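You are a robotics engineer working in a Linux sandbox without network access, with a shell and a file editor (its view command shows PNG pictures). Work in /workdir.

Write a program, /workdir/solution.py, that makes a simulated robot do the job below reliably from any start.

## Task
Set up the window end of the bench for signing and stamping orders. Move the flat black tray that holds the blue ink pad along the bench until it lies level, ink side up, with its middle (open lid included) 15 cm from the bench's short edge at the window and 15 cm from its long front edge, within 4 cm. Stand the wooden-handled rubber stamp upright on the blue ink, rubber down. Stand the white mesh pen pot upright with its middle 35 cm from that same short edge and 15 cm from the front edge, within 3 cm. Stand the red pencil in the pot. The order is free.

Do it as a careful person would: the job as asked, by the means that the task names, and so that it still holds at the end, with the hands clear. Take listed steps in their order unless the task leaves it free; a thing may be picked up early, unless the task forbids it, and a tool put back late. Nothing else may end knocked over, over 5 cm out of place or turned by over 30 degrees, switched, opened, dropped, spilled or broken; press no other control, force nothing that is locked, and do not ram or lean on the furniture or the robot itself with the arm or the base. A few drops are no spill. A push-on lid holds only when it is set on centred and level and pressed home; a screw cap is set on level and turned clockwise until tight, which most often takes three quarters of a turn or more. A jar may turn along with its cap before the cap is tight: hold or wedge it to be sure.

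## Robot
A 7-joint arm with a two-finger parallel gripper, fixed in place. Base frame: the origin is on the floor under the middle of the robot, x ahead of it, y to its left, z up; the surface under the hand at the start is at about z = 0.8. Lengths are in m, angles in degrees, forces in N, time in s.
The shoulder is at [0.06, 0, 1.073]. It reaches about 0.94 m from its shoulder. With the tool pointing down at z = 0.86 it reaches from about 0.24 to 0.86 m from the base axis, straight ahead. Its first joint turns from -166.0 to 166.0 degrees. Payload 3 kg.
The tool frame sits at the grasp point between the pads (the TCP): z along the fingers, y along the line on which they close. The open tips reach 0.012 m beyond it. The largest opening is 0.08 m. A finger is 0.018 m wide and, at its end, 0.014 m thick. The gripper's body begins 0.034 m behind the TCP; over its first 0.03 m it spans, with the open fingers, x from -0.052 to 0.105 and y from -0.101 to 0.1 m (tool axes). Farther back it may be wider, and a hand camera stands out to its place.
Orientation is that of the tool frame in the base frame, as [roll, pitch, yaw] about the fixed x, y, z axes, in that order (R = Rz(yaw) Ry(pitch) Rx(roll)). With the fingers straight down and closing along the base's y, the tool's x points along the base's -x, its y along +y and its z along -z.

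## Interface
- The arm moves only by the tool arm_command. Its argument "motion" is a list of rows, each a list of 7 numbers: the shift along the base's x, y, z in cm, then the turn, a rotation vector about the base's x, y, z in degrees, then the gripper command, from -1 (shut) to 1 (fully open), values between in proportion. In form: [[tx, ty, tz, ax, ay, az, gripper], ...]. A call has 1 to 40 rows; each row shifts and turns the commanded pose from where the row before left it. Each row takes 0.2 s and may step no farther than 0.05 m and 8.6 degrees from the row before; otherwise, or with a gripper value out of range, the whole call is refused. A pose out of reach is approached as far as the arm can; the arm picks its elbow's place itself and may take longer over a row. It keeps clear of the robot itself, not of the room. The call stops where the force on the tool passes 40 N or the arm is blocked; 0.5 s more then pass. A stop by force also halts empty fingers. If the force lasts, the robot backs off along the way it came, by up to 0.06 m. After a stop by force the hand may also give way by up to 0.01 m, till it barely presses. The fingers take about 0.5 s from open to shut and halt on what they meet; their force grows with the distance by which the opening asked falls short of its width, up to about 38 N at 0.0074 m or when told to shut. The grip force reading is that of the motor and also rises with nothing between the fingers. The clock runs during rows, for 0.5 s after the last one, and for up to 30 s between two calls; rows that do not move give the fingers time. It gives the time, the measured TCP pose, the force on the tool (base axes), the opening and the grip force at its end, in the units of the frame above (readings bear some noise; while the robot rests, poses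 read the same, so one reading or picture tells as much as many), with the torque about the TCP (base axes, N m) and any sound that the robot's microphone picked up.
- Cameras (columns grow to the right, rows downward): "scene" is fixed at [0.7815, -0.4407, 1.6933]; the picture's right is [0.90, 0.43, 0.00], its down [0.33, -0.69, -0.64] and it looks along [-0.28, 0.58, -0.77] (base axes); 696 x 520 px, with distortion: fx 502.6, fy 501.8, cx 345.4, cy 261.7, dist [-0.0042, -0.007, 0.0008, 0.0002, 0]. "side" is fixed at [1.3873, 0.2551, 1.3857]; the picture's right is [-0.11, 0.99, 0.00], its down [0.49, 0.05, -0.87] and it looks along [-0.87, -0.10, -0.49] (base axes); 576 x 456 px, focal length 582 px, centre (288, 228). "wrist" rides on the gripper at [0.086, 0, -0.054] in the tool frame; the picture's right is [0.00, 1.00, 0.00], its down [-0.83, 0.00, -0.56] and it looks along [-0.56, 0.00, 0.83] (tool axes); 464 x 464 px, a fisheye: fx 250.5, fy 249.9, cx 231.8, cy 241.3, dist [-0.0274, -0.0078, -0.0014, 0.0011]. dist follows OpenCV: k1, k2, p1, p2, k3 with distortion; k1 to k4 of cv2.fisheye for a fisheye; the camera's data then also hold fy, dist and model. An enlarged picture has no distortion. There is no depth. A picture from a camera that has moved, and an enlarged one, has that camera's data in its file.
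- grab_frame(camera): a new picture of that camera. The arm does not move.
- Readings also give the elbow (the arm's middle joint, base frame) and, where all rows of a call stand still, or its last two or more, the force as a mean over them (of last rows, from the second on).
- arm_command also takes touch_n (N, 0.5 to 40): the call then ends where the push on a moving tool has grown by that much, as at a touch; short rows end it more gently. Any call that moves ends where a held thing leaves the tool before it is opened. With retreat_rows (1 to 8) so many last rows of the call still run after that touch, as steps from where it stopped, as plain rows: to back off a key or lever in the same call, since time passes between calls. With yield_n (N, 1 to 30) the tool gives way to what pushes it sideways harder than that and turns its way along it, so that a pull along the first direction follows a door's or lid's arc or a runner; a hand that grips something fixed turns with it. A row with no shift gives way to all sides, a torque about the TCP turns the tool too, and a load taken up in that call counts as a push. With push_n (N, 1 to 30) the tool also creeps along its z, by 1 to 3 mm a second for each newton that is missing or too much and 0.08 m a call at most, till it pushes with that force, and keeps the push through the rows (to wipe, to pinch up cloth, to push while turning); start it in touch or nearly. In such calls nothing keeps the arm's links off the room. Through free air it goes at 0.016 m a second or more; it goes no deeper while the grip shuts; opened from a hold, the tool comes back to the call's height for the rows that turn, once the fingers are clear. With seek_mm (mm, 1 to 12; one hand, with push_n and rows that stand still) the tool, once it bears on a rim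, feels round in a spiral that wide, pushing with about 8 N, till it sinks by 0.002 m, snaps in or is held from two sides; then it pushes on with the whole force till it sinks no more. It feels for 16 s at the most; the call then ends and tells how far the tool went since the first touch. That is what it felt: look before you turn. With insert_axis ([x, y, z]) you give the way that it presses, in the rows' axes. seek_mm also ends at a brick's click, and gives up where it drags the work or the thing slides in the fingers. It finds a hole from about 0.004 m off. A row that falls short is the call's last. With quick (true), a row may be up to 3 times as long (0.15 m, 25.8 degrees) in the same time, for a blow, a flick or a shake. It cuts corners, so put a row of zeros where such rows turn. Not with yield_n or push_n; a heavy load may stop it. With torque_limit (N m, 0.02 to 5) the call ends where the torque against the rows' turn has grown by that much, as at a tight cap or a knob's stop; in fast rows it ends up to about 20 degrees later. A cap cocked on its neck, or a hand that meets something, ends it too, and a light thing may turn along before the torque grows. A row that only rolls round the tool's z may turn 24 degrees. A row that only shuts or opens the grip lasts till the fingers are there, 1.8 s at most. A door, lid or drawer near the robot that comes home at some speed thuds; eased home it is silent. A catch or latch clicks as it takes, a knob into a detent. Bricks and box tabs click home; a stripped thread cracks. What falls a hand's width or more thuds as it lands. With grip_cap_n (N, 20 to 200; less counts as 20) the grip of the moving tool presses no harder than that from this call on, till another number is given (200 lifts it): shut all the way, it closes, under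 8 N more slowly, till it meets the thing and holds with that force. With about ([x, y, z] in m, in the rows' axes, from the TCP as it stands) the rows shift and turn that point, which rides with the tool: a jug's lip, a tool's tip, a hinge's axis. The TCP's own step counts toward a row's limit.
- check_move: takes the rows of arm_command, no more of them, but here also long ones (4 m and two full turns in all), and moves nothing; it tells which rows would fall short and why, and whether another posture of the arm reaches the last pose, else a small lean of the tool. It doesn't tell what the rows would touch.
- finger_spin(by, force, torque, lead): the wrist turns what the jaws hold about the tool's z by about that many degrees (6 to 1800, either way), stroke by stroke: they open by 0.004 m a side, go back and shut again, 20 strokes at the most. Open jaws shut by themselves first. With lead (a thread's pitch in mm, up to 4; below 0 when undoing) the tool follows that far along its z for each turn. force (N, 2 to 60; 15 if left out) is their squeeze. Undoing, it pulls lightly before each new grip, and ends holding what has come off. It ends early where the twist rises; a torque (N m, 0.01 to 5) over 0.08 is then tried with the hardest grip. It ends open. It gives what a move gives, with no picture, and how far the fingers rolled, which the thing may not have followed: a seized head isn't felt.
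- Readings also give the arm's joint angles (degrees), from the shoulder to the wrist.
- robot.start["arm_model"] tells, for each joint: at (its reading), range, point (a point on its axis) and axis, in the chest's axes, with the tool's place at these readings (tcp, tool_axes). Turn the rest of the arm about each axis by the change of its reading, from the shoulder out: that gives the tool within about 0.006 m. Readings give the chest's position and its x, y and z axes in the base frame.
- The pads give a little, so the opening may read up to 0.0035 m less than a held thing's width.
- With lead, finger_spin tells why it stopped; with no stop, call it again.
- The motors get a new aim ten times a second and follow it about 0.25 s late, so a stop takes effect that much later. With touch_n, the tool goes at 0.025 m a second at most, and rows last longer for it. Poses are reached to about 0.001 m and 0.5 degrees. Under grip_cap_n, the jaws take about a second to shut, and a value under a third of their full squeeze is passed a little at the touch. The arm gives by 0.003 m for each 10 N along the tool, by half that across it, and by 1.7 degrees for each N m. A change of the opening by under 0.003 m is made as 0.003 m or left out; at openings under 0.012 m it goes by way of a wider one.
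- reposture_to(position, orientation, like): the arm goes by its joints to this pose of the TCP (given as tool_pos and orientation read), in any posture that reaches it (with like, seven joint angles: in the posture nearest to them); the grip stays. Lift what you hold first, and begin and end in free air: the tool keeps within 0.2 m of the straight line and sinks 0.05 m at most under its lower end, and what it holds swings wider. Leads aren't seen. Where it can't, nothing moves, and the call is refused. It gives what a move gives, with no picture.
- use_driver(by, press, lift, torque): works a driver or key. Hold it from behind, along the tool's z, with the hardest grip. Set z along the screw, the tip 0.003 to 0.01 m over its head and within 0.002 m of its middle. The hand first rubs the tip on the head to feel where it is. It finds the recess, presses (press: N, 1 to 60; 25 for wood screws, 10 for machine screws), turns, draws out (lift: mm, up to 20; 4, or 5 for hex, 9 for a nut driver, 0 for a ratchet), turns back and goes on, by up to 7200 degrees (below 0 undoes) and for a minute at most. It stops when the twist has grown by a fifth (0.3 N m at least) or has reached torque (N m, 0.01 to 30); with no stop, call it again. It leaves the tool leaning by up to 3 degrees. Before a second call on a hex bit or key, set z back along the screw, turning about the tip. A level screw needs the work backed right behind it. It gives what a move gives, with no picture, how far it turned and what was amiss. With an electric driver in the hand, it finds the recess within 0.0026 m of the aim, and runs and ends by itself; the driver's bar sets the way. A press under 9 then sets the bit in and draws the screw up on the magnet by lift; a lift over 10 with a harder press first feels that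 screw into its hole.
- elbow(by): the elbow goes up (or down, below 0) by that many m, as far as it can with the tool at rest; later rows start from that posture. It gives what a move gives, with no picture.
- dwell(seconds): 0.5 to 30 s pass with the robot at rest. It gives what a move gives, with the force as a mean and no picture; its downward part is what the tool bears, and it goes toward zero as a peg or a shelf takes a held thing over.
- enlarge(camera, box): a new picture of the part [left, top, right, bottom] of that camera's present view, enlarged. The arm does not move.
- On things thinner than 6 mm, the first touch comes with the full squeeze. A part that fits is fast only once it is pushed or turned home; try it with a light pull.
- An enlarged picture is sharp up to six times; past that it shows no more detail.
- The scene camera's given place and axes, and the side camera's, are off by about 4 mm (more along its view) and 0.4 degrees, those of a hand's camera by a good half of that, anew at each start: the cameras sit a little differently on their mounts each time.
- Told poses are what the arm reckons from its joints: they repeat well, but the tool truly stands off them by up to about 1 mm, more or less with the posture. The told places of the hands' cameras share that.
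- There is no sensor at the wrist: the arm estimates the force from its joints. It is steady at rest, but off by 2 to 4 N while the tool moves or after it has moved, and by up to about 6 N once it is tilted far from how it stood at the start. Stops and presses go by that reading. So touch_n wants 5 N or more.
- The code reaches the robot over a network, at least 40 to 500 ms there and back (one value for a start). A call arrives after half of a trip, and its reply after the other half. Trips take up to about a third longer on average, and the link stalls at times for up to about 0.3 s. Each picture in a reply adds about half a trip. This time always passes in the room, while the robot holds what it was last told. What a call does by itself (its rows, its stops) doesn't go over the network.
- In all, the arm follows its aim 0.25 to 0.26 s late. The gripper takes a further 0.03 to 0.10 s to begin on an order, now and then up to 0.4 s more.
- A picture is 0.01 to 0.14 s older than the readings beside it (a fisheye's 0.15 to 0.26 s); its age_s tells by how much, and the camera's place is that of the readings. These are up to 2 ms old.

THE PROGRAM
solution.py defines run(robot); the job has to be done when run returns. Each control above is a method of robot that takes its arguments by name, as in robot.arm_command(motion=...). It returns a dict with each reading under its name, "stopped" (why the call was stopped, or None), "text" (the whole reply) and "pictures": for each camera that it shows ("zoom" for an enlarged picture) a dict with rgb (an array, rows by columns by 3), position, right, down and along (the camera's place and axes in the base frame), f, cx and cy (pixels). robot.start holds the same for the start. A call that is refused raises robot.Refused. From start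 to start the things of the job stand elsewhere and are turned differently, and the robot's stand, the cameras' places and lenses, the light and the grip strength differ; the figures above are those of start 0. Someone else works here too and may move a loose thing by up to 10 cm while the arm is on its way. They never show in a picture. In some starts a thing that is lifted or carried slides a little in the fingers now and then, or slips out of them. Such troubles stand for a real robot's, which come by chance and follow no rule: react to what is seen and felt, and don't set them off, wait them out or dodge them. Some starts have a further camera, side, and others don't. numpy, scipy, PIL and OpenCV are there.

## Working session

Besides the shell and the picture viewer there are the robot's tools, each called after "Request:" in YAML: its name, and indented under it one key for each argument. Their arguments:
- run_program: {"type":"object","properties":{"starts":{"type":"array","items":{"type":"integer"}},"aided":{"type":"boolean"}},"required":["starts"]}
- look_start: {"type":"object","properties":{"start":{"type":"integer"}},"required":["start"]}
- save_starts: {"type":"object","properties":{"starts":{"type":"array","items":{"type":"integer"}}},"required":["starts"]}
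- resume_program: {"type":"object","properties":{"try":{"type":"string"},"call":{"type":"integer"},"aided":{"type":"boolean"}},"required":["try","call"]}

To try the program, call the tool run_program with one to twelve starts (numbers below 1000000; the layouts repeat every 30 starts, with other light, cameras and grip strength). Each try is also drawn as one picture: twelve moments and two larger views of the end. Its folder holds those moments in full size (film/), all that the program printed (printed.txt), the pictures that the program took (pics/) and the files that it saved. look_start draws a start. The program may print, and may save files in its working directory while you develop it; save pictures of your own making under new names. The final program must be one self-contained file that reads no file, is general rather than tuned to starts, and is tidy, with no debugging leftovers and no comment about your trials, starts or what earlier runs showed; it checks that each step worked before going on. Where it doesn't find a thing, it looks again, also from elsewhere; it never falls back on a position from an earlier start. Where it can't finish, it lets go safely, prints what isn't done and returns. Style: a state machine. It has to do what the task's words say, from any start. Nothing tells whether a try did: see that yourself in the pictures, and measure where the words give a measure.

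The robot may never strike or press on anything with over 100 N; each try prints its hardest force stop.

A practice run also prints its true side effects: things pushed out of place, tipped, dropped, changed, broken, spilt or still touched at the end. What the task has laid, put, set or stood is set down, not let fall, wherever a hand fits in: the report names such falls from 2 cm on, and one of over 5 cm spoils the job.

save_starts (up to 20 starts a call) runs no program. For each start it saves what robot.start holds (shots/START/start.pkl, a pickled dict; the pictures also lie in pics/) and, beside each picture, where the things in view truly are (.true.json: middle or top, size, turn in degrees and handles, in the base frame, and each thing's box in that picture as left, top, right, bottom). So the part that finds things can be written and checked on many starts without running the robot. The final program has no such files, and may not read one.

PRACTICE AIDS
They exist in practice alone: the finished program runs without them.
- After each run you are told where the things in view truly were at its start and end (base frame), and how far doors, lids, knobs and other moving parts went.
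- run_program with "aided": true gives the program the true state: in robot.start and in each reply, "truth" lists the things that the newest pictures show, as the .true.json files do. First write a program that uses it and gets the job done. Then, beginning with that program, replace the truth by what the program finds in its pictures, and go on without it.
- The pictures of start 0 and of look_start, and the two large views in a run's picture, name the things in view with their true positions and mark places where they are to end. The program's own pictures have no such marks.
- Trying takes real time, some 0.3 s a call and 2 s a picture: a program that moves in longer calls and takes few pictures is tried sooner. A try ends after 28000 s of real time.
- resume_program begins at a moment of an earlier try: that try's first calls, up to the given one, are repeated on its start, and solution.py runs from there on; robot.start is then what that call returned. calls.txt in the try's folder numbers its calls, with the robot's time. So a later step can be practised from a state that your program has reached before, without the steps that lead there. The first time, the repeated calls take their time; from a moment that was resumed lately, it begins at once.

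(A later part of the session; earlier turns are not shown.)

```bash
cd /workdir/dev && ls && wc -l p*.py debug.py && cat build.sh && cat p1_head.py p2_pics.py
```

```text
base.py
build.sh
cam.py
collect1.py
data.py
debug.py
ed.py
kin.py
lib.py
m1.png
m2.png
m3.png
mont.py
o1
o2
ortho.py
p1_head.py
p2_pics.py
p3_things.py
p4_bench.py
p5_arm.py
p6_plan.py
p7_job.py
pics.py
prof.py
rec_a.pkl
rec_b.pkl
res.py
runlog.py
showlog.py
t1.py
t10.py
t11.py
t12.py
t13.py
t14.py
t15.py
t16.py
t17.py
t18.py
t2.py
t3.py
t4.py
t5.py
t6.py
t7.py
t8.py
t9.py
t_kin.py
tab.py
truth.py
  129 p1_head.py
  210 p2_pics.py
  239 p3_things.py
   95 p4_bench.py
  163 p5_arm.py
  207 p6_plan.py
  453 p7_job.py
   10 pics.py
   22 prof.py
   69 debug.py
 1597 total
cd /workdir/dev; cat p[0-9]_*.py > ../solution.py; if [ "$1" = debug ]; then cat debug.py >> ../solution.py; fi; python -m py_compile ../solution.py; rm -rf ../__pycache__; wc -l ../solution.py
"""Sets up the window end of the bench: ink tray, rubber stamp, pen pot and pencil.

The program is a state machine (class Job).  It measures the bench's corner and the fixed
clutter with the hand camera, finds the four things by fitting their outlines to the pictures,
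and then does one move at a time, chosen from what it sees, until it sees the job done.
Lengths are in metres and angles in degrees, in the robot's base frame.
"""
import itertools
from collections import Counter, namedtuple
from functools import partial

import cv2
import numpy as np
from scipy import ndimage, optimize, spatial
from scipy.spatial.transform import Rotation

BENCH_Z = 0.8
UP = np.array([0.0, 0.0, 1.0])


# ---------------------------------------------------------------- geometry

def ramp(x, zero, one):
    return np.clip((x - zero) / (one - zero), 0.0, 1.0)


def unit(v):
    return v / np.linalg.norm(v)


def wrap(angle):
    return (angle + 180.0) % 360.0 - 180.0


def heading(v):
    return np.degrees(np.arctan2(v[1], v[0]))


def pose(at=(0, 0, 0), **turns):
    """A 4x4 pose: the turns about the fixed x, y, z axes in the order given, then the shift."""
    m = np.eye(4)
    for axis, angle in turns.items():
        i, j = {"x": (1, 2), "y": (2, 0), "z": (0, 1)}[axis]
        c, s = np.cos(np.radians(angle)), np.sin(np.radians(angle))
        m[[i, j]] = c * m[i] - s * m[j], s * m[i] + c * m[j]
    m[:3, 3] = at
    return m


def shifted(m, by):
    m = m.copy()
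    m[..., :3, 3] += by
    return m


def spun(m, angle):
    """The pose turned about the vertical through its origin."""
    out = pose(z=angle) @ m
    out[:3, 3] = m[:3, 3]
    return out


def apply(m, points):
    return points @ np.swapaxes(m[..., :3, :3], -1, -2) + m[..., None, :3, 3]


def tilt(m):
    """The angle between a pose's z axis and the vertical."""
    return np.degrees(np.arccos(np.clip(m[..., 2, 2], -1, 1)))


def corners(low, high):
    return np.array(list(itertools.product(*zip(low, high))), float)


def ring(radius, z, count=20):
    a = np.linspace(0, 2 * np.pi, count, endpoint=False)
    return np.column_stack([radius * np.cos(a), radius * np.sin(a), np.full(count, z)])


def ball(radius, z):
    return np.vstack([ring(radius * np.cos(a), z + radius * np.sin(a))
                      for a in np.linspace(-1.4, 1.4, 9)])


def box_distance(points, low, high):
    d = np.abs(points - np.add(low, high) / 2) - np.subtract(high, low) / 2
    return np.linalg.norm(np.maximum(d, 0), axis=-1) + np.minimum(d.max(-1), 0)


def prism_distance(sideways, above):
    return np.hypot(np.maximum(sideways, 0), np.maximum(above, 0)) + np.minimum(
        np.maximum(sideways, above), 0)


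# ---------------------------------------------------------------- the hand's shape

TIP = 0.012                                            # the tips reach this far beyond the TCP
HAND_BOXES = [
    ((-0.021, -0.102, -0.070), (0.021, 0.102, -0.034)),    # body, lower half
    ((-0.031, -0.104, -0.125), (0.031, 0.104, -0.070)),    # body, upper half
    ((-0.052, -0.018, -0.083), (-0.021, 0.018, -0.046)),   # box on its back
    ((0.078, -0.015, -0.085), (0.109, 0.015, -0.052)),     # camera
    ((0.031, -0.006, -0.098), (0.078, 0.006, -0.078)),     # camera stalk
    ((-0.045, -0.090, -0.155), (0.045, 0.045, -0.115)),    # flange
    ((-0.060, -0.060, -0.270), (0.060, 0.060, -0.155)),    # wrist
]


def finger_boxes(gap):
    g = gap / 2
    one = [((-0.009, g, -0.008), (0.009, g + 0.014, TIP)),
           ((-0.010, g + 0.008, -0.020), (0.010, g + 0.021, -0.008)),
           ((-0.011, g + 0.010, -0.034), (0.011, g + 0.025, -0.020))]
    return one + [((a[0], -b[1], a[2]), (b[0], -a[1], b[2])) for a, b in one]


def box_points(boxes, step):
    """Points all over the faces of boxes."""
    points = []
    for low, high in boxes:
        axes = [np.linspace(a, b, int(np.ceil((b - a) / step)) + 1) for a, b in zip(low, high)]
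        p = np.array(list(itertools.product(*axes)))
        points.append(p[box_distance(p, low, high) > -1e-6])
    return np.vstack(points)



HAND_POINTS = box_points(HAND_BOXES, 0.025)

# ---------------------------------------------------------------- pictures

class Picture:
    """One picture with its camera model and maps of how far each pixel is of each paint."""

    def __init__(self, data, tool=None, gap=None):
        self.origin = np.array(data["position"], float)
        self.axes = Rotation.from_matrix([data["right"], data["down"], data["along"]]).as_matrix()
        self.focal = np.array([data["f"], data.get("fy", data["f"])])
        self.centre = np.array([data["cx"], data["cy"]])
        self.dist = np.array(data.get("dist", np.zeros(5)), float)
        self.fisheye = data.get("model") == "fisheye"
        self.on_hand = tool is not None
        rgb = cv2.GaussianBlur(np.asarray(data["rgb"], np.float32), (0, 0), 0.6)
        self.maps = self._paints(rgb)
        self.maps["open"] = np.ones(rgb.shape[:2], np.float32)
        if self.on_hand:
            self.maps["open"] -= self._hidden_by_hand(tool, gap)

    @staticmethod
    def _paints(rgb):
        log = np.log(rgb + 4)
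        redness, warmth = log[..., 0] - log[..., 1], log[..., 0] - log[..., 2]
        green, blue = rgb[..., 1], rgb[..., 2]
        wood = (warmth > 0.45) & (redness < 0.6)
        level = np.median(green[wood]) if wood.any() else np.median(green)
        neutral = ramp(warmth, 0.45, 0.25)
        yellow = (1.25 * green - blue - 0.2 * rgb[..., 0]) / level * ramp(warmth, 0.3, 0.55)
        yellow = cv2.morphologyEx(yellow, cv2.MORPH_CLOSE, np.ones((5, 5)))
        white = neutral * ramp(blue / level, 0.8, 1.8) * ramp(warmth, -0.5, -0.3)
        wood_yellow = np.median(yellow[wood]) if wood.any() else 0.0
        return {
            "log": log,
            "blue": ramp(-warmth, 0.35, 0.75) * ramp((blue - rgb[..., 0]) / level, 0.2, 0.45),
            "red": ramp(redness, 0.45, 0.85),
            "grey": ramp(warmth, 0.55, 0.2),
            "white": cv2.morphologyEx(white, cv2.MORPH_CLOSE, np.ones((5, 5))),
            "tan": ramp(yellow, 0.5 * wood_yellow, wood_yellow + 0.45),
            "bare": np.maximum(ramp(warmth, 0.3, 0.5), ramp(blue / level, 1.1, 0.9))
                    * ramp(warmth, -0.4, -0.2),
        }

    def _hidden_by_hand(self, tool, gap):
        height, width = self.maps["open"].shape
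        pixels = np.stack(np.meshgrid(np.arange(0, width, 4), np.arange(0, height, 4)), -1)
        rays = self.rays(pixels + 1.5) @ tool[:3, :3]
        eye = (self.origin - tool[:3, 3]) @ tool[:3, :3]
        hidden = np.zeros(rays.shape[:2], bool)
        for low, high in HAND_BOXES[:2] + finger_boxes(gap):
            a, b = (np.array(low) - 0.003 - eye) / rays, (np.array(high) + 0.003 - eye) / rays
            hidden |= np.minimum(a, b).max(-1).clip(0) < np.maximum(a, b).min(-1)
        return cv2.resize(np.float32(hidden), (width, height))

    def _fisheye_gain(self, angle):
        return np.polyval([*self.dist[3::-1], 1.0], angle ** 2)

    def rays(self, pixels):
        xy = (pixels - self.centre) / self.focal
        radius = np.linalg.norm(xy, axis=-1, keepdims=True) + 1e-9
        angle = np.arctan(radius)
        if self.fisheye:
            for _ in range(4):
                angle = radius / self._fisheye_gain(angle)
        return np.concatenate([xy / radius * np.sin(angle), np.cos(angle)], -1) @ self.axes

    def project(self, points):
        """Pixel places of points; those out of view come out far off the picture."""
        x, y, z = np.moveaxis((points - self.origin) @ self.axes.T, -1, 0)
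        radius, k = np.hypot(x, y) + 1e-9, self.dist
        angle = np.arctan2(radius, z)
        if self.fisheye:
            gain = angle * self._fisheye_gain(angle) / radius
            a, b = x * gain, y * gain
        else:
            a, b = x / np.maximum(z, 1e-3), y / np.maximum(z, 1e-3)
            r2 = a * a + b * b
            gain = 1 + r2 * (k[0] + r2 * (k[1] + r2 * k[4]))
            a, b = (a * gain + 2 * k[2] * a * b + k[3] * (r2 + 2 * a * a),
                    b * gain + 2 * k[3] * a * b + k[2] * (r2 + 2 * b * b))
        pixels = np.stack([a, b], -1) * self.focal + self.centre
        return np.float32(np.where(angle[..., None] < 1.08, pixels, -100))

    def sample(self, points, *names):
        """The named maps at a 2-D array of points."""
        pixels = self.project(points)
        return [cv2.remap(self.maps[n], pixels, None, cv2.INTER_LINEAR) for n in names]

    def cast(self, points, z=BENCH_Z):
        """Where the lines of sight through points meet a level plane."""
        d = points - self.origin
        return self.origin + d * ((z - self.origin[2]) / np.minimum(d[..., 2:], -1e-3))


def level_grid(frame, xs, ys):
    """Points on the x-y plane of a frame, indexed [x, y]."""
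    x, y = np.meshgrid(xs, ys, indexing="ij")
    return frame[:3, 3] + x[..., None] * frame[:3, 0] + y[..., None] * frame[:3, 1]


# ---------------------------------------------------------------- the bench's corner

EDGE_STEP = 0.003
MIN_FRONT, MIN_END = 0.075, 0.03                       # the strengths from which an edge is believed


def grain_direction(pictures):
    """The direction, modulo 90 degrees, that the straight lines in the wood run in."""
    votes = np.zeros(180)
    span = np.arange(-0.4, 0.4, EDGE_STEP)
    for picture in pictures:
        grid = level_grid(pose([*picture.origin[:2], BENCH_Z]), span, span)
        log, grey, seen = picture.sample(grid, "log", "grey", "open")
        gx, gy = np.gradient(cv2.GaussianBlur(log[..., 0], (0, 0), 1.5))
        tensor = ndimage.gaussian_filter((gx + 1j * gy) ** 2, 4)
        wood = cv2.erode(np.uint8((grey < 0.5) & (seen > 0.9)), np.ones((15, 15))) > 0
        bins = np.round(np.degrees(np.angle(tensor[wood]))).astype(int) % 180
        votes += np.bincount(bins, np.minimum(np.abs(tensor[wood]) ** 0.5, 0.02), 180)
    return np.argmax(ndimage.gaussian_filter1d(votes, 2, mode="wrap")) / 2


def edge_strength(pictures, frame, xs, ys):
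    """How strongly an edge along a frame's x shows at bench height in all the pictures.

    Lines on the floor or a wall shift from view to view and so drop out.  Zero means unseen.
    """
    grid = level_grid(frame, xs, ys)
    total, count = np.zeros(grid.shape[:2]), np.zeros(grid.shape[:2])
    for picture in pictures:
        log, seen = picture.sample(grid, "log", "open")
        log = cv2.blur(log, (1, 11))
        redness = log[..., 0] - log[..., 1]
        step = np.hypot(np.linalg.norm(np.roll(log, 1, 1) - np.roll(log, -1, 1), axis=-1),
                        2.5 * (np.roll(redness, 2, 1) - np.roll(redness, -2, 1)))
        step -= cv2.blur(np.minimum(step, 0.1), (15, 1))
        step = cv2.dilate(step, np.ones((1, 3 if picture.on_hand else 7)))
        distance = np.linalg.norm(grid - picture.origin, axis=-1)
        weight = cv2.erode(seen, np.ones((13, 7)), borderValue=0) > 0.9
        weight = weight * (ramp(distance, 0.9, 0.6) if picture.on_hand else 0.5)
        total += weight * np.log(np.clip(step, 0.01, 0.25))
        count += weight
    return np.exp(total / np.maximum(count, 1e-6)) * ramp(count, 1.0, 2.0)


def find_edge(pictures, frame, along, across, share, weight=np.ones_like):
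    """The best line near a frame's x direction, judged by the weakest share of its length.

    Returns its strength, weighted by its place across, and a frame on it.
    """
    xs, ys = np.arange(*along, EDGE_STEP), np.arange(*across, EDGE_STEP)
    strength = edge_strength(pictures, frame, xs, ys) * weight(ys)
    best = (0.0, frame)
    for slant in np.arange(-3, 3.1, 0.25):
        rows = np.arange(len(xs))
        shift = (rows - rows.mean()) * np.tan(np.radians(slant))
        columns = np.arange(len(ys)) + shift[:, None]
        lines = ndimage.map_coordinates(
            strength, [np.broadcast_to(rows[:, None], columns.shape), columns], order=1)
        weakest = np.sort(lines, axis=0)[:int(share * len(xs))]
        profile = ndimage.gaussian_filter1d(weakest.mean(0), 1)
        if profile.max() > best[0]:
            best = profile.max(), frame @ pose([xs.mean(), ys[profile.argmax()], 0], z=slant)
    return best


def find_front_edge(pictures, place):
    """A frame on the front edge, abreast of the robot, with y across the bench; or None."""
    grain = grain_direction([p for p in pictures if p.on_hand])
    found = []
    for turn in range(0, 360, 90):
        frame = pose([0, 0, BENCH_Z], z=grain + turn)
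        x, y, _ = apply(np.linalg.inv(frame), place[None])[0]
        if y > 0.3:
            found.append(find_edge(pictures, frame, (x - 0.35, x + 0.35), (0.2, y + 0.03), 0.8))
    strength, edge = max(found, key=lambda f: f[0], default=(0, None))
    if strength < MIN_FRONT:
        return None
    return edge @ pose([np.linalg.inv(edge)[0, 3], 0, 0])


def find_corner(pictures, front):
    """The bench's frame: at its nearer corner, x along the bench, y across it; or None.

    The corner is where a line across the bench begins and the front edge goes no farther.
    """
    found = []
    for side in (1, -1):
        frame = front @ np.diag([side, 1, 1, 1])

        def front_has_ended(outward):
            beyond = edge_strength(pictures, frame, -outward - 0.04,
                                   np.arange(-0.03, 0.031, EDGE_STEP))[:, 8:13].max(1)
            return ramp(ndimage.uniform_filter1d(beyond, 13), 0.09, 0.045) * (beyond > 0)

        strength, end = find_edge(pictures, frame @ pose(z=90), (0.015, 0.24), (0.05, 0.75), 0.7,
                                  front_has_ended)
        found.append((strength, frame @ pose([(np.linalg.inv(frame) @ end)[0, 3], 0, 0])))
    strength, corner = max(found, key=lambda f: f[0])
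    return corner if strength > MIN_END else None


def refine_corner(pictures, corner):
    """The bench's frame measured again on pictures taken close to the corner."""
    strength, end = find_edge(pictures, corner @ pose(z=90), (0.015, 0.26), (-0.04, 0.04), 0.6)
    if strength > MIN_END:
        corner = corner @ pose([(np.linalg.inv(corner) @ end)[0, 3], 0, 0])
    strength, front = find_edge(pictures, corner, (0.02, 0.45), (-0.03, 0.03), 0.8)
    if strength > MIN_FRONT:
        corner = corner @ pose([0, (np.linalg.inv(corner) @ front)[1, 3], 0])
    return corner
```

```bash
cd /workdir/dev && cat p3_things.py p4_bench.py
```

```text
# ---------------------------------------------------------------- the four things

INK = np.array([0.0, -0.036, 0.014])                   # the ink's middle in the tray's frame
INK_HALF = np.array([0.048, 0.029])
LID_FLOOR = 0.004
TRAY_BASE = (-0.055, -0.072, 0), (0.055, 0, 0.016)
TRAY_LID = (-0.055, 0, 0), (0.055, 0.072, 0.009)
STAMP_BLOCK = (-0.031, -0.016, 0), (0.031, 0.016, 0.019)
STAMP_RUBBER = (-0.028, -0.013, 0), (0.028, 0.013, 0)
KNOB_RADIUS, KNOB_Z = 0.016, 0.062
POT_RADIUS, POT_HEIGHT = 0.041, 0.098
PENCIL_HALF, PENCIL_RADIUS = 0.086, 0.004


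def rod(start, end, radius, end_radius=None):
    """A round piece of the pencil, along x."""
    points = np.vstack([ring(radius, start, 8), ring(end_radius or radius, end, 8)])
    return points[:, [2, 0, 1]]


# parts: convex pieces with their paint, the first paint being the one to look for.
# anchor, blob, size: the middle, the width and the reach of the patch of that paint.
# rests: the ways in which the thing can rest on a level top, each with the yaws to try.
# boxes: the room that it takes.
Shape = namedtuple("Shape", "parts anchor blob size rests boxes")
SHAPES = {
    "tray": Shape(
        [("blue", corners((-0.048, -0.065, INK[2]), (0.048, -0.007, INK[2]))),
         ("grey", corners(*TRAY_BASE)), ("grey", corners(*TRAY_LID))],
        INK, 0.022, 0.125, [(pose(), range(0, 360, 15))], [TRAY_BASE, TRAY_LID]),
    "stamp": Shape(
        [("tan", corners((-0.030, -0.014, 0.004), (0.030, 0.014, 0.018))),
         ("tan", np.vstack([ring(0.011, 0.018), ring(0.0075, 0.033)])),
         ("tan", np.vstack([ring(0.0075, 0.033), ring(0.012, 0.051)])),
         ("tan", ball(KNOB_RADIUS, KNOB_Z))],
        np.array([0, 0, 0.03]), 0.011, 0.05,
        [(pose(), range(0, 180, 15)), (pose((0, 0, KNOB_RADIUS), x=90), range(0, 360, 15))],
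        [STAMP_BLOCK, ((-0.014, -0.014, 0), (0.014, 0.014, KNOB_Z + KNOB_RADIUS))]),
    "pot": Shape(
        [("white", np.vstack([ring(POT_RADIUS, 0, 32), ring(POT_RADIUS, POT_HEIGHT, 32)]))],
        np.array([0, 0, POT_HEIGHT / 2]), 0.022, 0.07, [(pose(), [0])],
        [((-x, -y, 0), (x, y, POT_HEIGHT)) for x, y in ring(POT_RADIUS, 0, 16)[1:4, :2]]),
    "pencil": Shape(
        [("red", rod(-0.063, 0.073, 0.0037)), ("white", rod(-0.075, -0.063, 0.0032)),
         (None, rod(-PENCIL_HALF, -0.075, 0.003)), (None, rod(0.073, PENCIL_HALF, 0.0037, 0.001))],
        np.array([0.005, 0, 0]), 0.03, 0.095,
        [(pose((0, 0, PENCIL_RADIUS)), range(0, 360, 6))],
        [((-PENCIL_HALF, -0.004, -0.004), (PENCIL_HALF, 0.004, 0.004))]),
}
Sighting = namedtuple("Sighting", "score pose")
SURE = 0.6                                             # the score from which a fit is believed
THROUGH_MESH = 0.72                                    # the share of its score left to a thing in the pot


def anchor_of(name, thing):
    return apply(thing, SHAPES[name].anchor[None])[0]


def moved(name, before, after):
    """How far a thing has gone between two poses; a turn that it doesn't show counts as none."""
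    a, b = [apply(p, box_points(SHAPES[name].boxes, 0.01)) for p in (before, after)]
    if name == "pot":
        return np.linalg.norm(a.mean(0) - b.mean(0)) + POT_HEIGHT / 2 * np.linalg.norm(
            before[:3, 2] - after[:3, 2])
    return spatial.cKDTree(a).query(b)[0].max() if name != "tray" else np.linalg.norm(
        a - b, axis=1).max()


def aligned(name, thing, like):
    """Of the poses in which a thing takes the same room, the one most like another pose."""
    if name == "pot":
        return shifted(like, thing[:3, 3] - like[:3, 3])
    return thing @ pose(z=180) if name != "tray" and thing[:3, 0] @ like[:3, 0] < 0 else thing


def over_ink_half(tray, point):
    return box_distance(apply(np.linalg.inv(tray), point[None])[0] * [1, 1, 0], *TRAY_BASE) <= 0


class Closeup:
    """A small undistorted part of a picture, against which poses of one thing are scored."""

    def __init__(self, picture, shape, centre, most_pixels=128):
        self.shape, self.origin = shape, picture.origin
        distance = np.linalg.norm(centre - picture.origin)
        along = (centre - picture.origin) / distance
        right = unit(np.cross(picture.axes[1], along))
        self.axes = np.array([right, np.cross(along, right), along])
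        half = (shape.size + 0.025) / distance
        self.size = int(np.clip(2 * half * picture.focal[0], 32, most_pixels))
        self.focal = self.size / (2 * half)
        span = (np.arange(2 * self.size) + 0.5) / (2 * self.focal) - half
        x, y = np.meshgrid(span, span)
        points = self.origin + np.dstack([x, y, np.ones_like(x)]) @ self.axes
        paints = list(dict.fromkeys(paint for paint, _ in shape.parts if paint))
        log, self.open, *maps = [cv2.resize(m, (self.size,) * 2, interpolation=cv2.INTER_AREA)
                                 for m in picture.sample(points, "log", "open", *paints)]
        self.open = cv2.erode(self.open, np.ones((5, 5)))
        self.paints = dict(zip(paints, maps))
        # Wood in front of the ink may be the stamp, so it does not speak against the tray.
        self.counted = {paint: self.open * (self.paints["grey"] if paint == "blue" else 1)
                        for paint in paints}
        gx, gy = self._slopes(log)
        self.edges = ((gx + 1j * gy) ** 2).sum(-1) / ((gx * gx + gy * gy).sum(-1) + 0.02 ** 2)
        self.margin = max(2, round(0.008 / distance * self.focal))

    @staticmethod
    def _slopes(image):
        return [cv2.Sobel(image, cv2.CV_32F, dx, 1 - dx, scale=1 / 8) for dx in (1, 0)]

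    def _draw(self, thing):
        masks = {}
        for paint, points in self.shape.parts:
            local = (apply(thing, points) - self.origin) @ self.axes.T
            pixels = 3 * (local[:, :2] / np.maximum(local[:, 2:], 0.01) * self.focal
                          + self.size / 2) - 0.5
            mask = masks.setdefault(paint, np.zeros((3 * self.size,) * 2, np.uint8))
            cv2.fillConvexPoly(mask, cv2.convexHull(np.int32(pixels * 16)), 255, shift=4)
        return {paint: np.float32(cv2.resize(mask, (self.size,) * 2, interpolation=cv2.INTER_AREA))
                / 255 for paint, mask in masks.items()}

    def scores(self, thing):
        """How well the paint fills the outline, how well edges follow it, how much is in view."""
        masks = self._draw(thing)
        fills, weights = [], []
        for paint, seen in self.paints.items():
            mask = masks[paint]
            band = np.minimum(8 * cv2.blur(mask, (2 * self.margin + 1,) * 2), 1)
            band *= self.counted[paint]
            band /= band.sum() + 1e-6
            a, b = mask - (mask * band).sum(), seen - (seen * band).sum()
            spread = ((a * a * band).sum() + 1e-6) * ((b * b * band).sum() + 0.04 ** 2)
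            fills.append((a * b * band).sum() / np.sqrt(spread))
            weights.append(0.25 if weights else 1.0)
        gx, gy = self._slopes(cv2.GaussianBlur(sum(masks.values()), (3, 3), 0))
        on = (gx != 0) | (gy != 0)
        slope = gx[on] + 1j * gy[on]
        length, in_view = np.abs(slope), self.open[on]
        follow = (self.edges[on] * slope.conj() ** 2).real / length
        return (np.average(fills, weights=weights),
                (follow * in_view).sum() / ((length * in_view).sum() + 1e-6),
                (length * in_view).sum() / (length.sum() + 1e-6))

    def score(self, thing):
        fill, follow, in_view = self.scores(thing)
        return (fill + 2 * follow) / 3 * ramp(in_view, 0.3, 0.8)


def refine(score, place, steps, tries=120):
    """The best pose among place(change), searched from no change with the given first steps."""
    simplex = np.vstack([np.zeros(len(steps)), np.eye(len(steps))])
    result = optimize.minimize(lambda x: -score(place(x * steps)), simplex[0], method="Nelder-Mead",
                               options=dict(initial_simplex=simplex, xatol=0.05, fatol=0.002,
                                            maxfev=tries))
    return Sighting(-result.fun, place(result.x * steps))


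def blobs(picture, shape, z, near, radius, count):
    """The places at a height where a thing's paint stands out most."""
    step = 0.004
    span = np.arange(-radius - 0.13, radius + 0.13, step)
    grid = level_grid(pose([near[0], near[1], z]), span, span)
    paint, seen = picture.sample(grid, shape.parts[0][0], "open")
    inner = cv2.GaussianBlur(paint * seen, (0, 0), shape.blob / step)
    paint = cv2.blur(paint, (3, 3))
    around = []
    for shift in np.round(ring(shape.size / step, 0, 16)[:, :2]).astype(int):
        there, known = [np.roll(m, shift, (0, 1)) for m in (paint, seen)]
        around.append(np.where(known > 0.9, there, inner))
    contrast = cv2.GaussianBlur(inner - np.sort(around, axis=0)[4:12].mean(0), (0, 0), 2)
    peaks = (contrast >= cv2.dilate(contrast, np.ones((11, 11)))) & (contrast > 0.015)
    peaks &= np.linalg.norm(grid[..., :2] - near[:2], axis=-1) < radius
    return grid[peaks][np.argsort(-contrast[peaks])[:count]]


def settle(closeup, thing, turning=True):
    """The best fit near a pose, moving it only in the level plane."""
    def place(change):
        return shifted(spun(thing, turning * change[2]), [*change[:2], 0])

    return refine(closeup.score, place, np.array([0.004, 0.004, 3]))


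def sightings(picture, name, near, radius, rests, floor=BENCH_Z, count=4):
    """The poses of a thing, resting on a floor near a place, that fit a picture best."""
    shape, found = SHAPES[name], []
    for lie, yaws in rests:
        anchor = anchor_of(name, lie)
        for centre in blobs(picture, shape, floor + anchor[2], near, radius, count):
            closeup = Closeup(picture, shape, centre)
            thing = max((pose(centre, z=yaw) @ shifted(lie, -anchor) for yaw in yaws),
                        key=closeup.score)
            found.append(settle(closeup, thing, len(yaws) > 1))
    return found


def pencil_in_pot(pot, azimuth, lean, end, foot):
    """The pencil with one end on the pot's floor, so far off its middle, leaning the other way."""
    return (pose(pot[:3, 3], z=azimuth) @ pose((foot, 0, 0.006), y=90 - lean)
            @ pose((-PENCIL_HALF, 0, 0), z=90 - 90 * end))


def sight_pencil_in_pot(picture, pot):
    closeup = Closeup(picture, SHAPES["pencil"], pot[:3, 3] + 0.075 * UP, 160)
    azimuth, end = max(itertools.product(range(0, 360, 6), (1, -1)), key=lambda c: closeup.score(
        pencil_in_pot(pot, c[0], 35, c[1], 0.033)))

    def place(change):
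        aside = pose((0, np.clip(change[3], -0.015, 0.015), 0))
        return pencil_in_pot(pot, azimuth + change[0], np.clip(35 + change[1], 5, 42), end,
                             np.clip(0.033 + change[2], -0.03, 0.04)) @ aside

    found = refine(closeup.score, place, np.array([3, 3, 0.003, 0.002]))
    return found._replace(score=found.score / THROUGH_MESH)


def sight_held(picture, name, tool, thing):
    """The best fit of a held thing that may have slid or swung between the fingers."""
    closeup = Closeup(picture, SHAPES[name], anchor_of(name, thing), 200)
    if name == "tray":
        return settle(closeup, thing)
    in_hand = np.linalg.inv(tool) @ thing

    def fit(x, z, swing):
        def place(change):
            return tool @ pose((x + change[0], change[3], z + change[1]),
                               y=swing + change[2]) @ pose(z=change[4]) @ in_hand

        return refine(closeup.score, place, np.array([0.003, 0.003, 3, 0.001, 2]), 200)

    best = fit(0, 0, 0)
    if best.score < SURE + 0.1:
        starts = itertools.product((-0.012, 0, 0.012), (0, 0.008, 0.016), (-15, 0, 15))
        start = max(starts, key=lambda s: closeup.score(
            tool @ pose((s[0], 0, s[1]), y=s[2]) @ in_hand))
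        best = max(best, fit(*start), key=lambda s: s.score)
    return best


# ---------------------------------------------------------------- free room

class Bench:
    """The bench's frame, a map of the fixed clutter on it, and the things as last seen.

    A cell of the map counts as taken until some picture has shown bare wood through it.
    """

    CELL, START = 0.005, -0.1
    LAYERS = ((0.015, 0.035), (0.11, 0.15))            # probed at a height, taken to reach another

    def __init__(self, frame, free_spots):
        self.frame, self.inverse = frame, np.linalg.inv(frame)
        self.grid = level_grid(frame, np.arange(self.START, 1.5, self.CELL),
                               np.arange(self.START, 0.7, self.CELL))
        self.free = np.zeros((len(self.LAYERS), *self.grid.shape[:2]), bool)
        self.free[:, :, self.local(self.grid[0])[:, 1] < 0.02] = True
        for spot in free_spots:
            self.free[:, np.linalg.norm(self.grid - self.at(*spot), axis=-1) < 0.13] = True
        self.things = {}
        self._gaps = None

    def at(self, along, across, height=0.0):
        return apply(self.frame, np.array([[along, across, height]]))[0]

    def local(self, points):
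        return points @ self.inverse[:3, :3].T + self.inverse[:3, 3]

    def carve(self, picture):
        for free, (height, _) in zip(self.free, self.LAYERS):
            bare, seen = picture.sample(self.grid + height * UP, "bare", "open")
            free |= cv2.morphologyEx(np.uint8(bare * seen > 0.6), cv2.MORPH_OPEN,
                                     np.ones((3, 3))) > 0
        self._gaps = None

    def note(self, name, thing):
        """Records a thing's pose; no fixed clutter can be where it stands."""
        self.things[name] = thing
        for free, (height, _) in zip(self.free, self.LAYERS):
            free |= self.distance_to(name, self.grid + min(height, 0.09) * UP) < 0.015
        self._gaps = None

    def riders(self, name):
        """The things that rest on or in a thing."""
        level = self.things[name][2, 3] + 0.004
        return [n for n, thing in self.things.items() if n != name and thing[2, 3] > level + 0.001
                and self.distance_to(name, np.append(thing[:2, 3], level)) < 0]

    def shift(self, name, thing):
        """Moves a thing, and with it what it carries."""
        change = thing @ np.linalg.inv(self.things[name])
        for n in [name, *self.riders(name)]:
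            self.things[n] = change @ self.things[n]

    def distance_to(self, name, points):
        inverse = np.linalg.inv(self.things[name])
        points = points @ inverse[:3, :3].T + inverse[:3, 3]
        if name == "pot":
            return prism_distance(np.hypot(points[..., 0], points[..., 1]) - POT_RADIUS,
                                  np.abs(points[..., 2] - POT_HEIGHT / 2) - POT_HEIGHT / 2)
        return np.min([box_distance(points, *box) for box in SHAPES[name].boxes], axis=0)

    def room(self, points, skip=()):
        """The distance from points to the wall, the clutter and the things not skipped."""
        if self._gaps is None:
            taken = [ndimage.binary_opening(~free, np.ones((3, 3))) for free in self.free]
            self._gaps = [self.CELL * (ndimage.distance_transform_edt(~t)
                                       - ndimage.distance_transform_edt(t)) for t in taken]
        along, across, height = np.moveaxis(self.local(points), -1, 0)
        cell = tuple(np.clip(np.round((v - self.START) / self.CELL).astype(int), 0, n - 1)
                     for v, n in zip((along, across), self.grid.shape))
        room = along.copy()
        for gaps, (_, top) in zip(self._gaps, self.LAYERS):
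            room = np.minimum(room, prism_distance(gaps[cell] - self.CELL / 2, height - top))
        for name, thing in self.things.items():
            if name not in skip:
                close = np.abs(points - thing[:3, 3]).max(-1) < 0.15
                room[close] = np.minimum(room[close], self.distance_to(name, points[close]))
        return room

    def hand_room(self, tools, gap, skip=()):
        """The least room around the hand at each of several poses."""
        fingers = apply(tools, box_points(finger_boxes(gap), 0.03))
        body = apply(tools, HAND_POINTS)
        return np.min([self.room(fingers, skip).min(-1), self.room(body, skip).min(-1),
                       body[..., 2].min(-1) - BENCH_Z + 0.005], axis=0)

    def thing_room(self, name, poses, skip=()):
        """The least room around a thing, and what it carries, at each of several poses."""
        load = [name, *(n for n in self.riders(name) if n not in skip)]
        points = np.vstack([apply(np.linalg.inv(self.things[name]) @ self.things[n],
                                  box_points(SHAPES[n].boxes, 0.02)) for n in load])
        return self.room(apply(poses, points), (*load, *skip)).min(-1)
```

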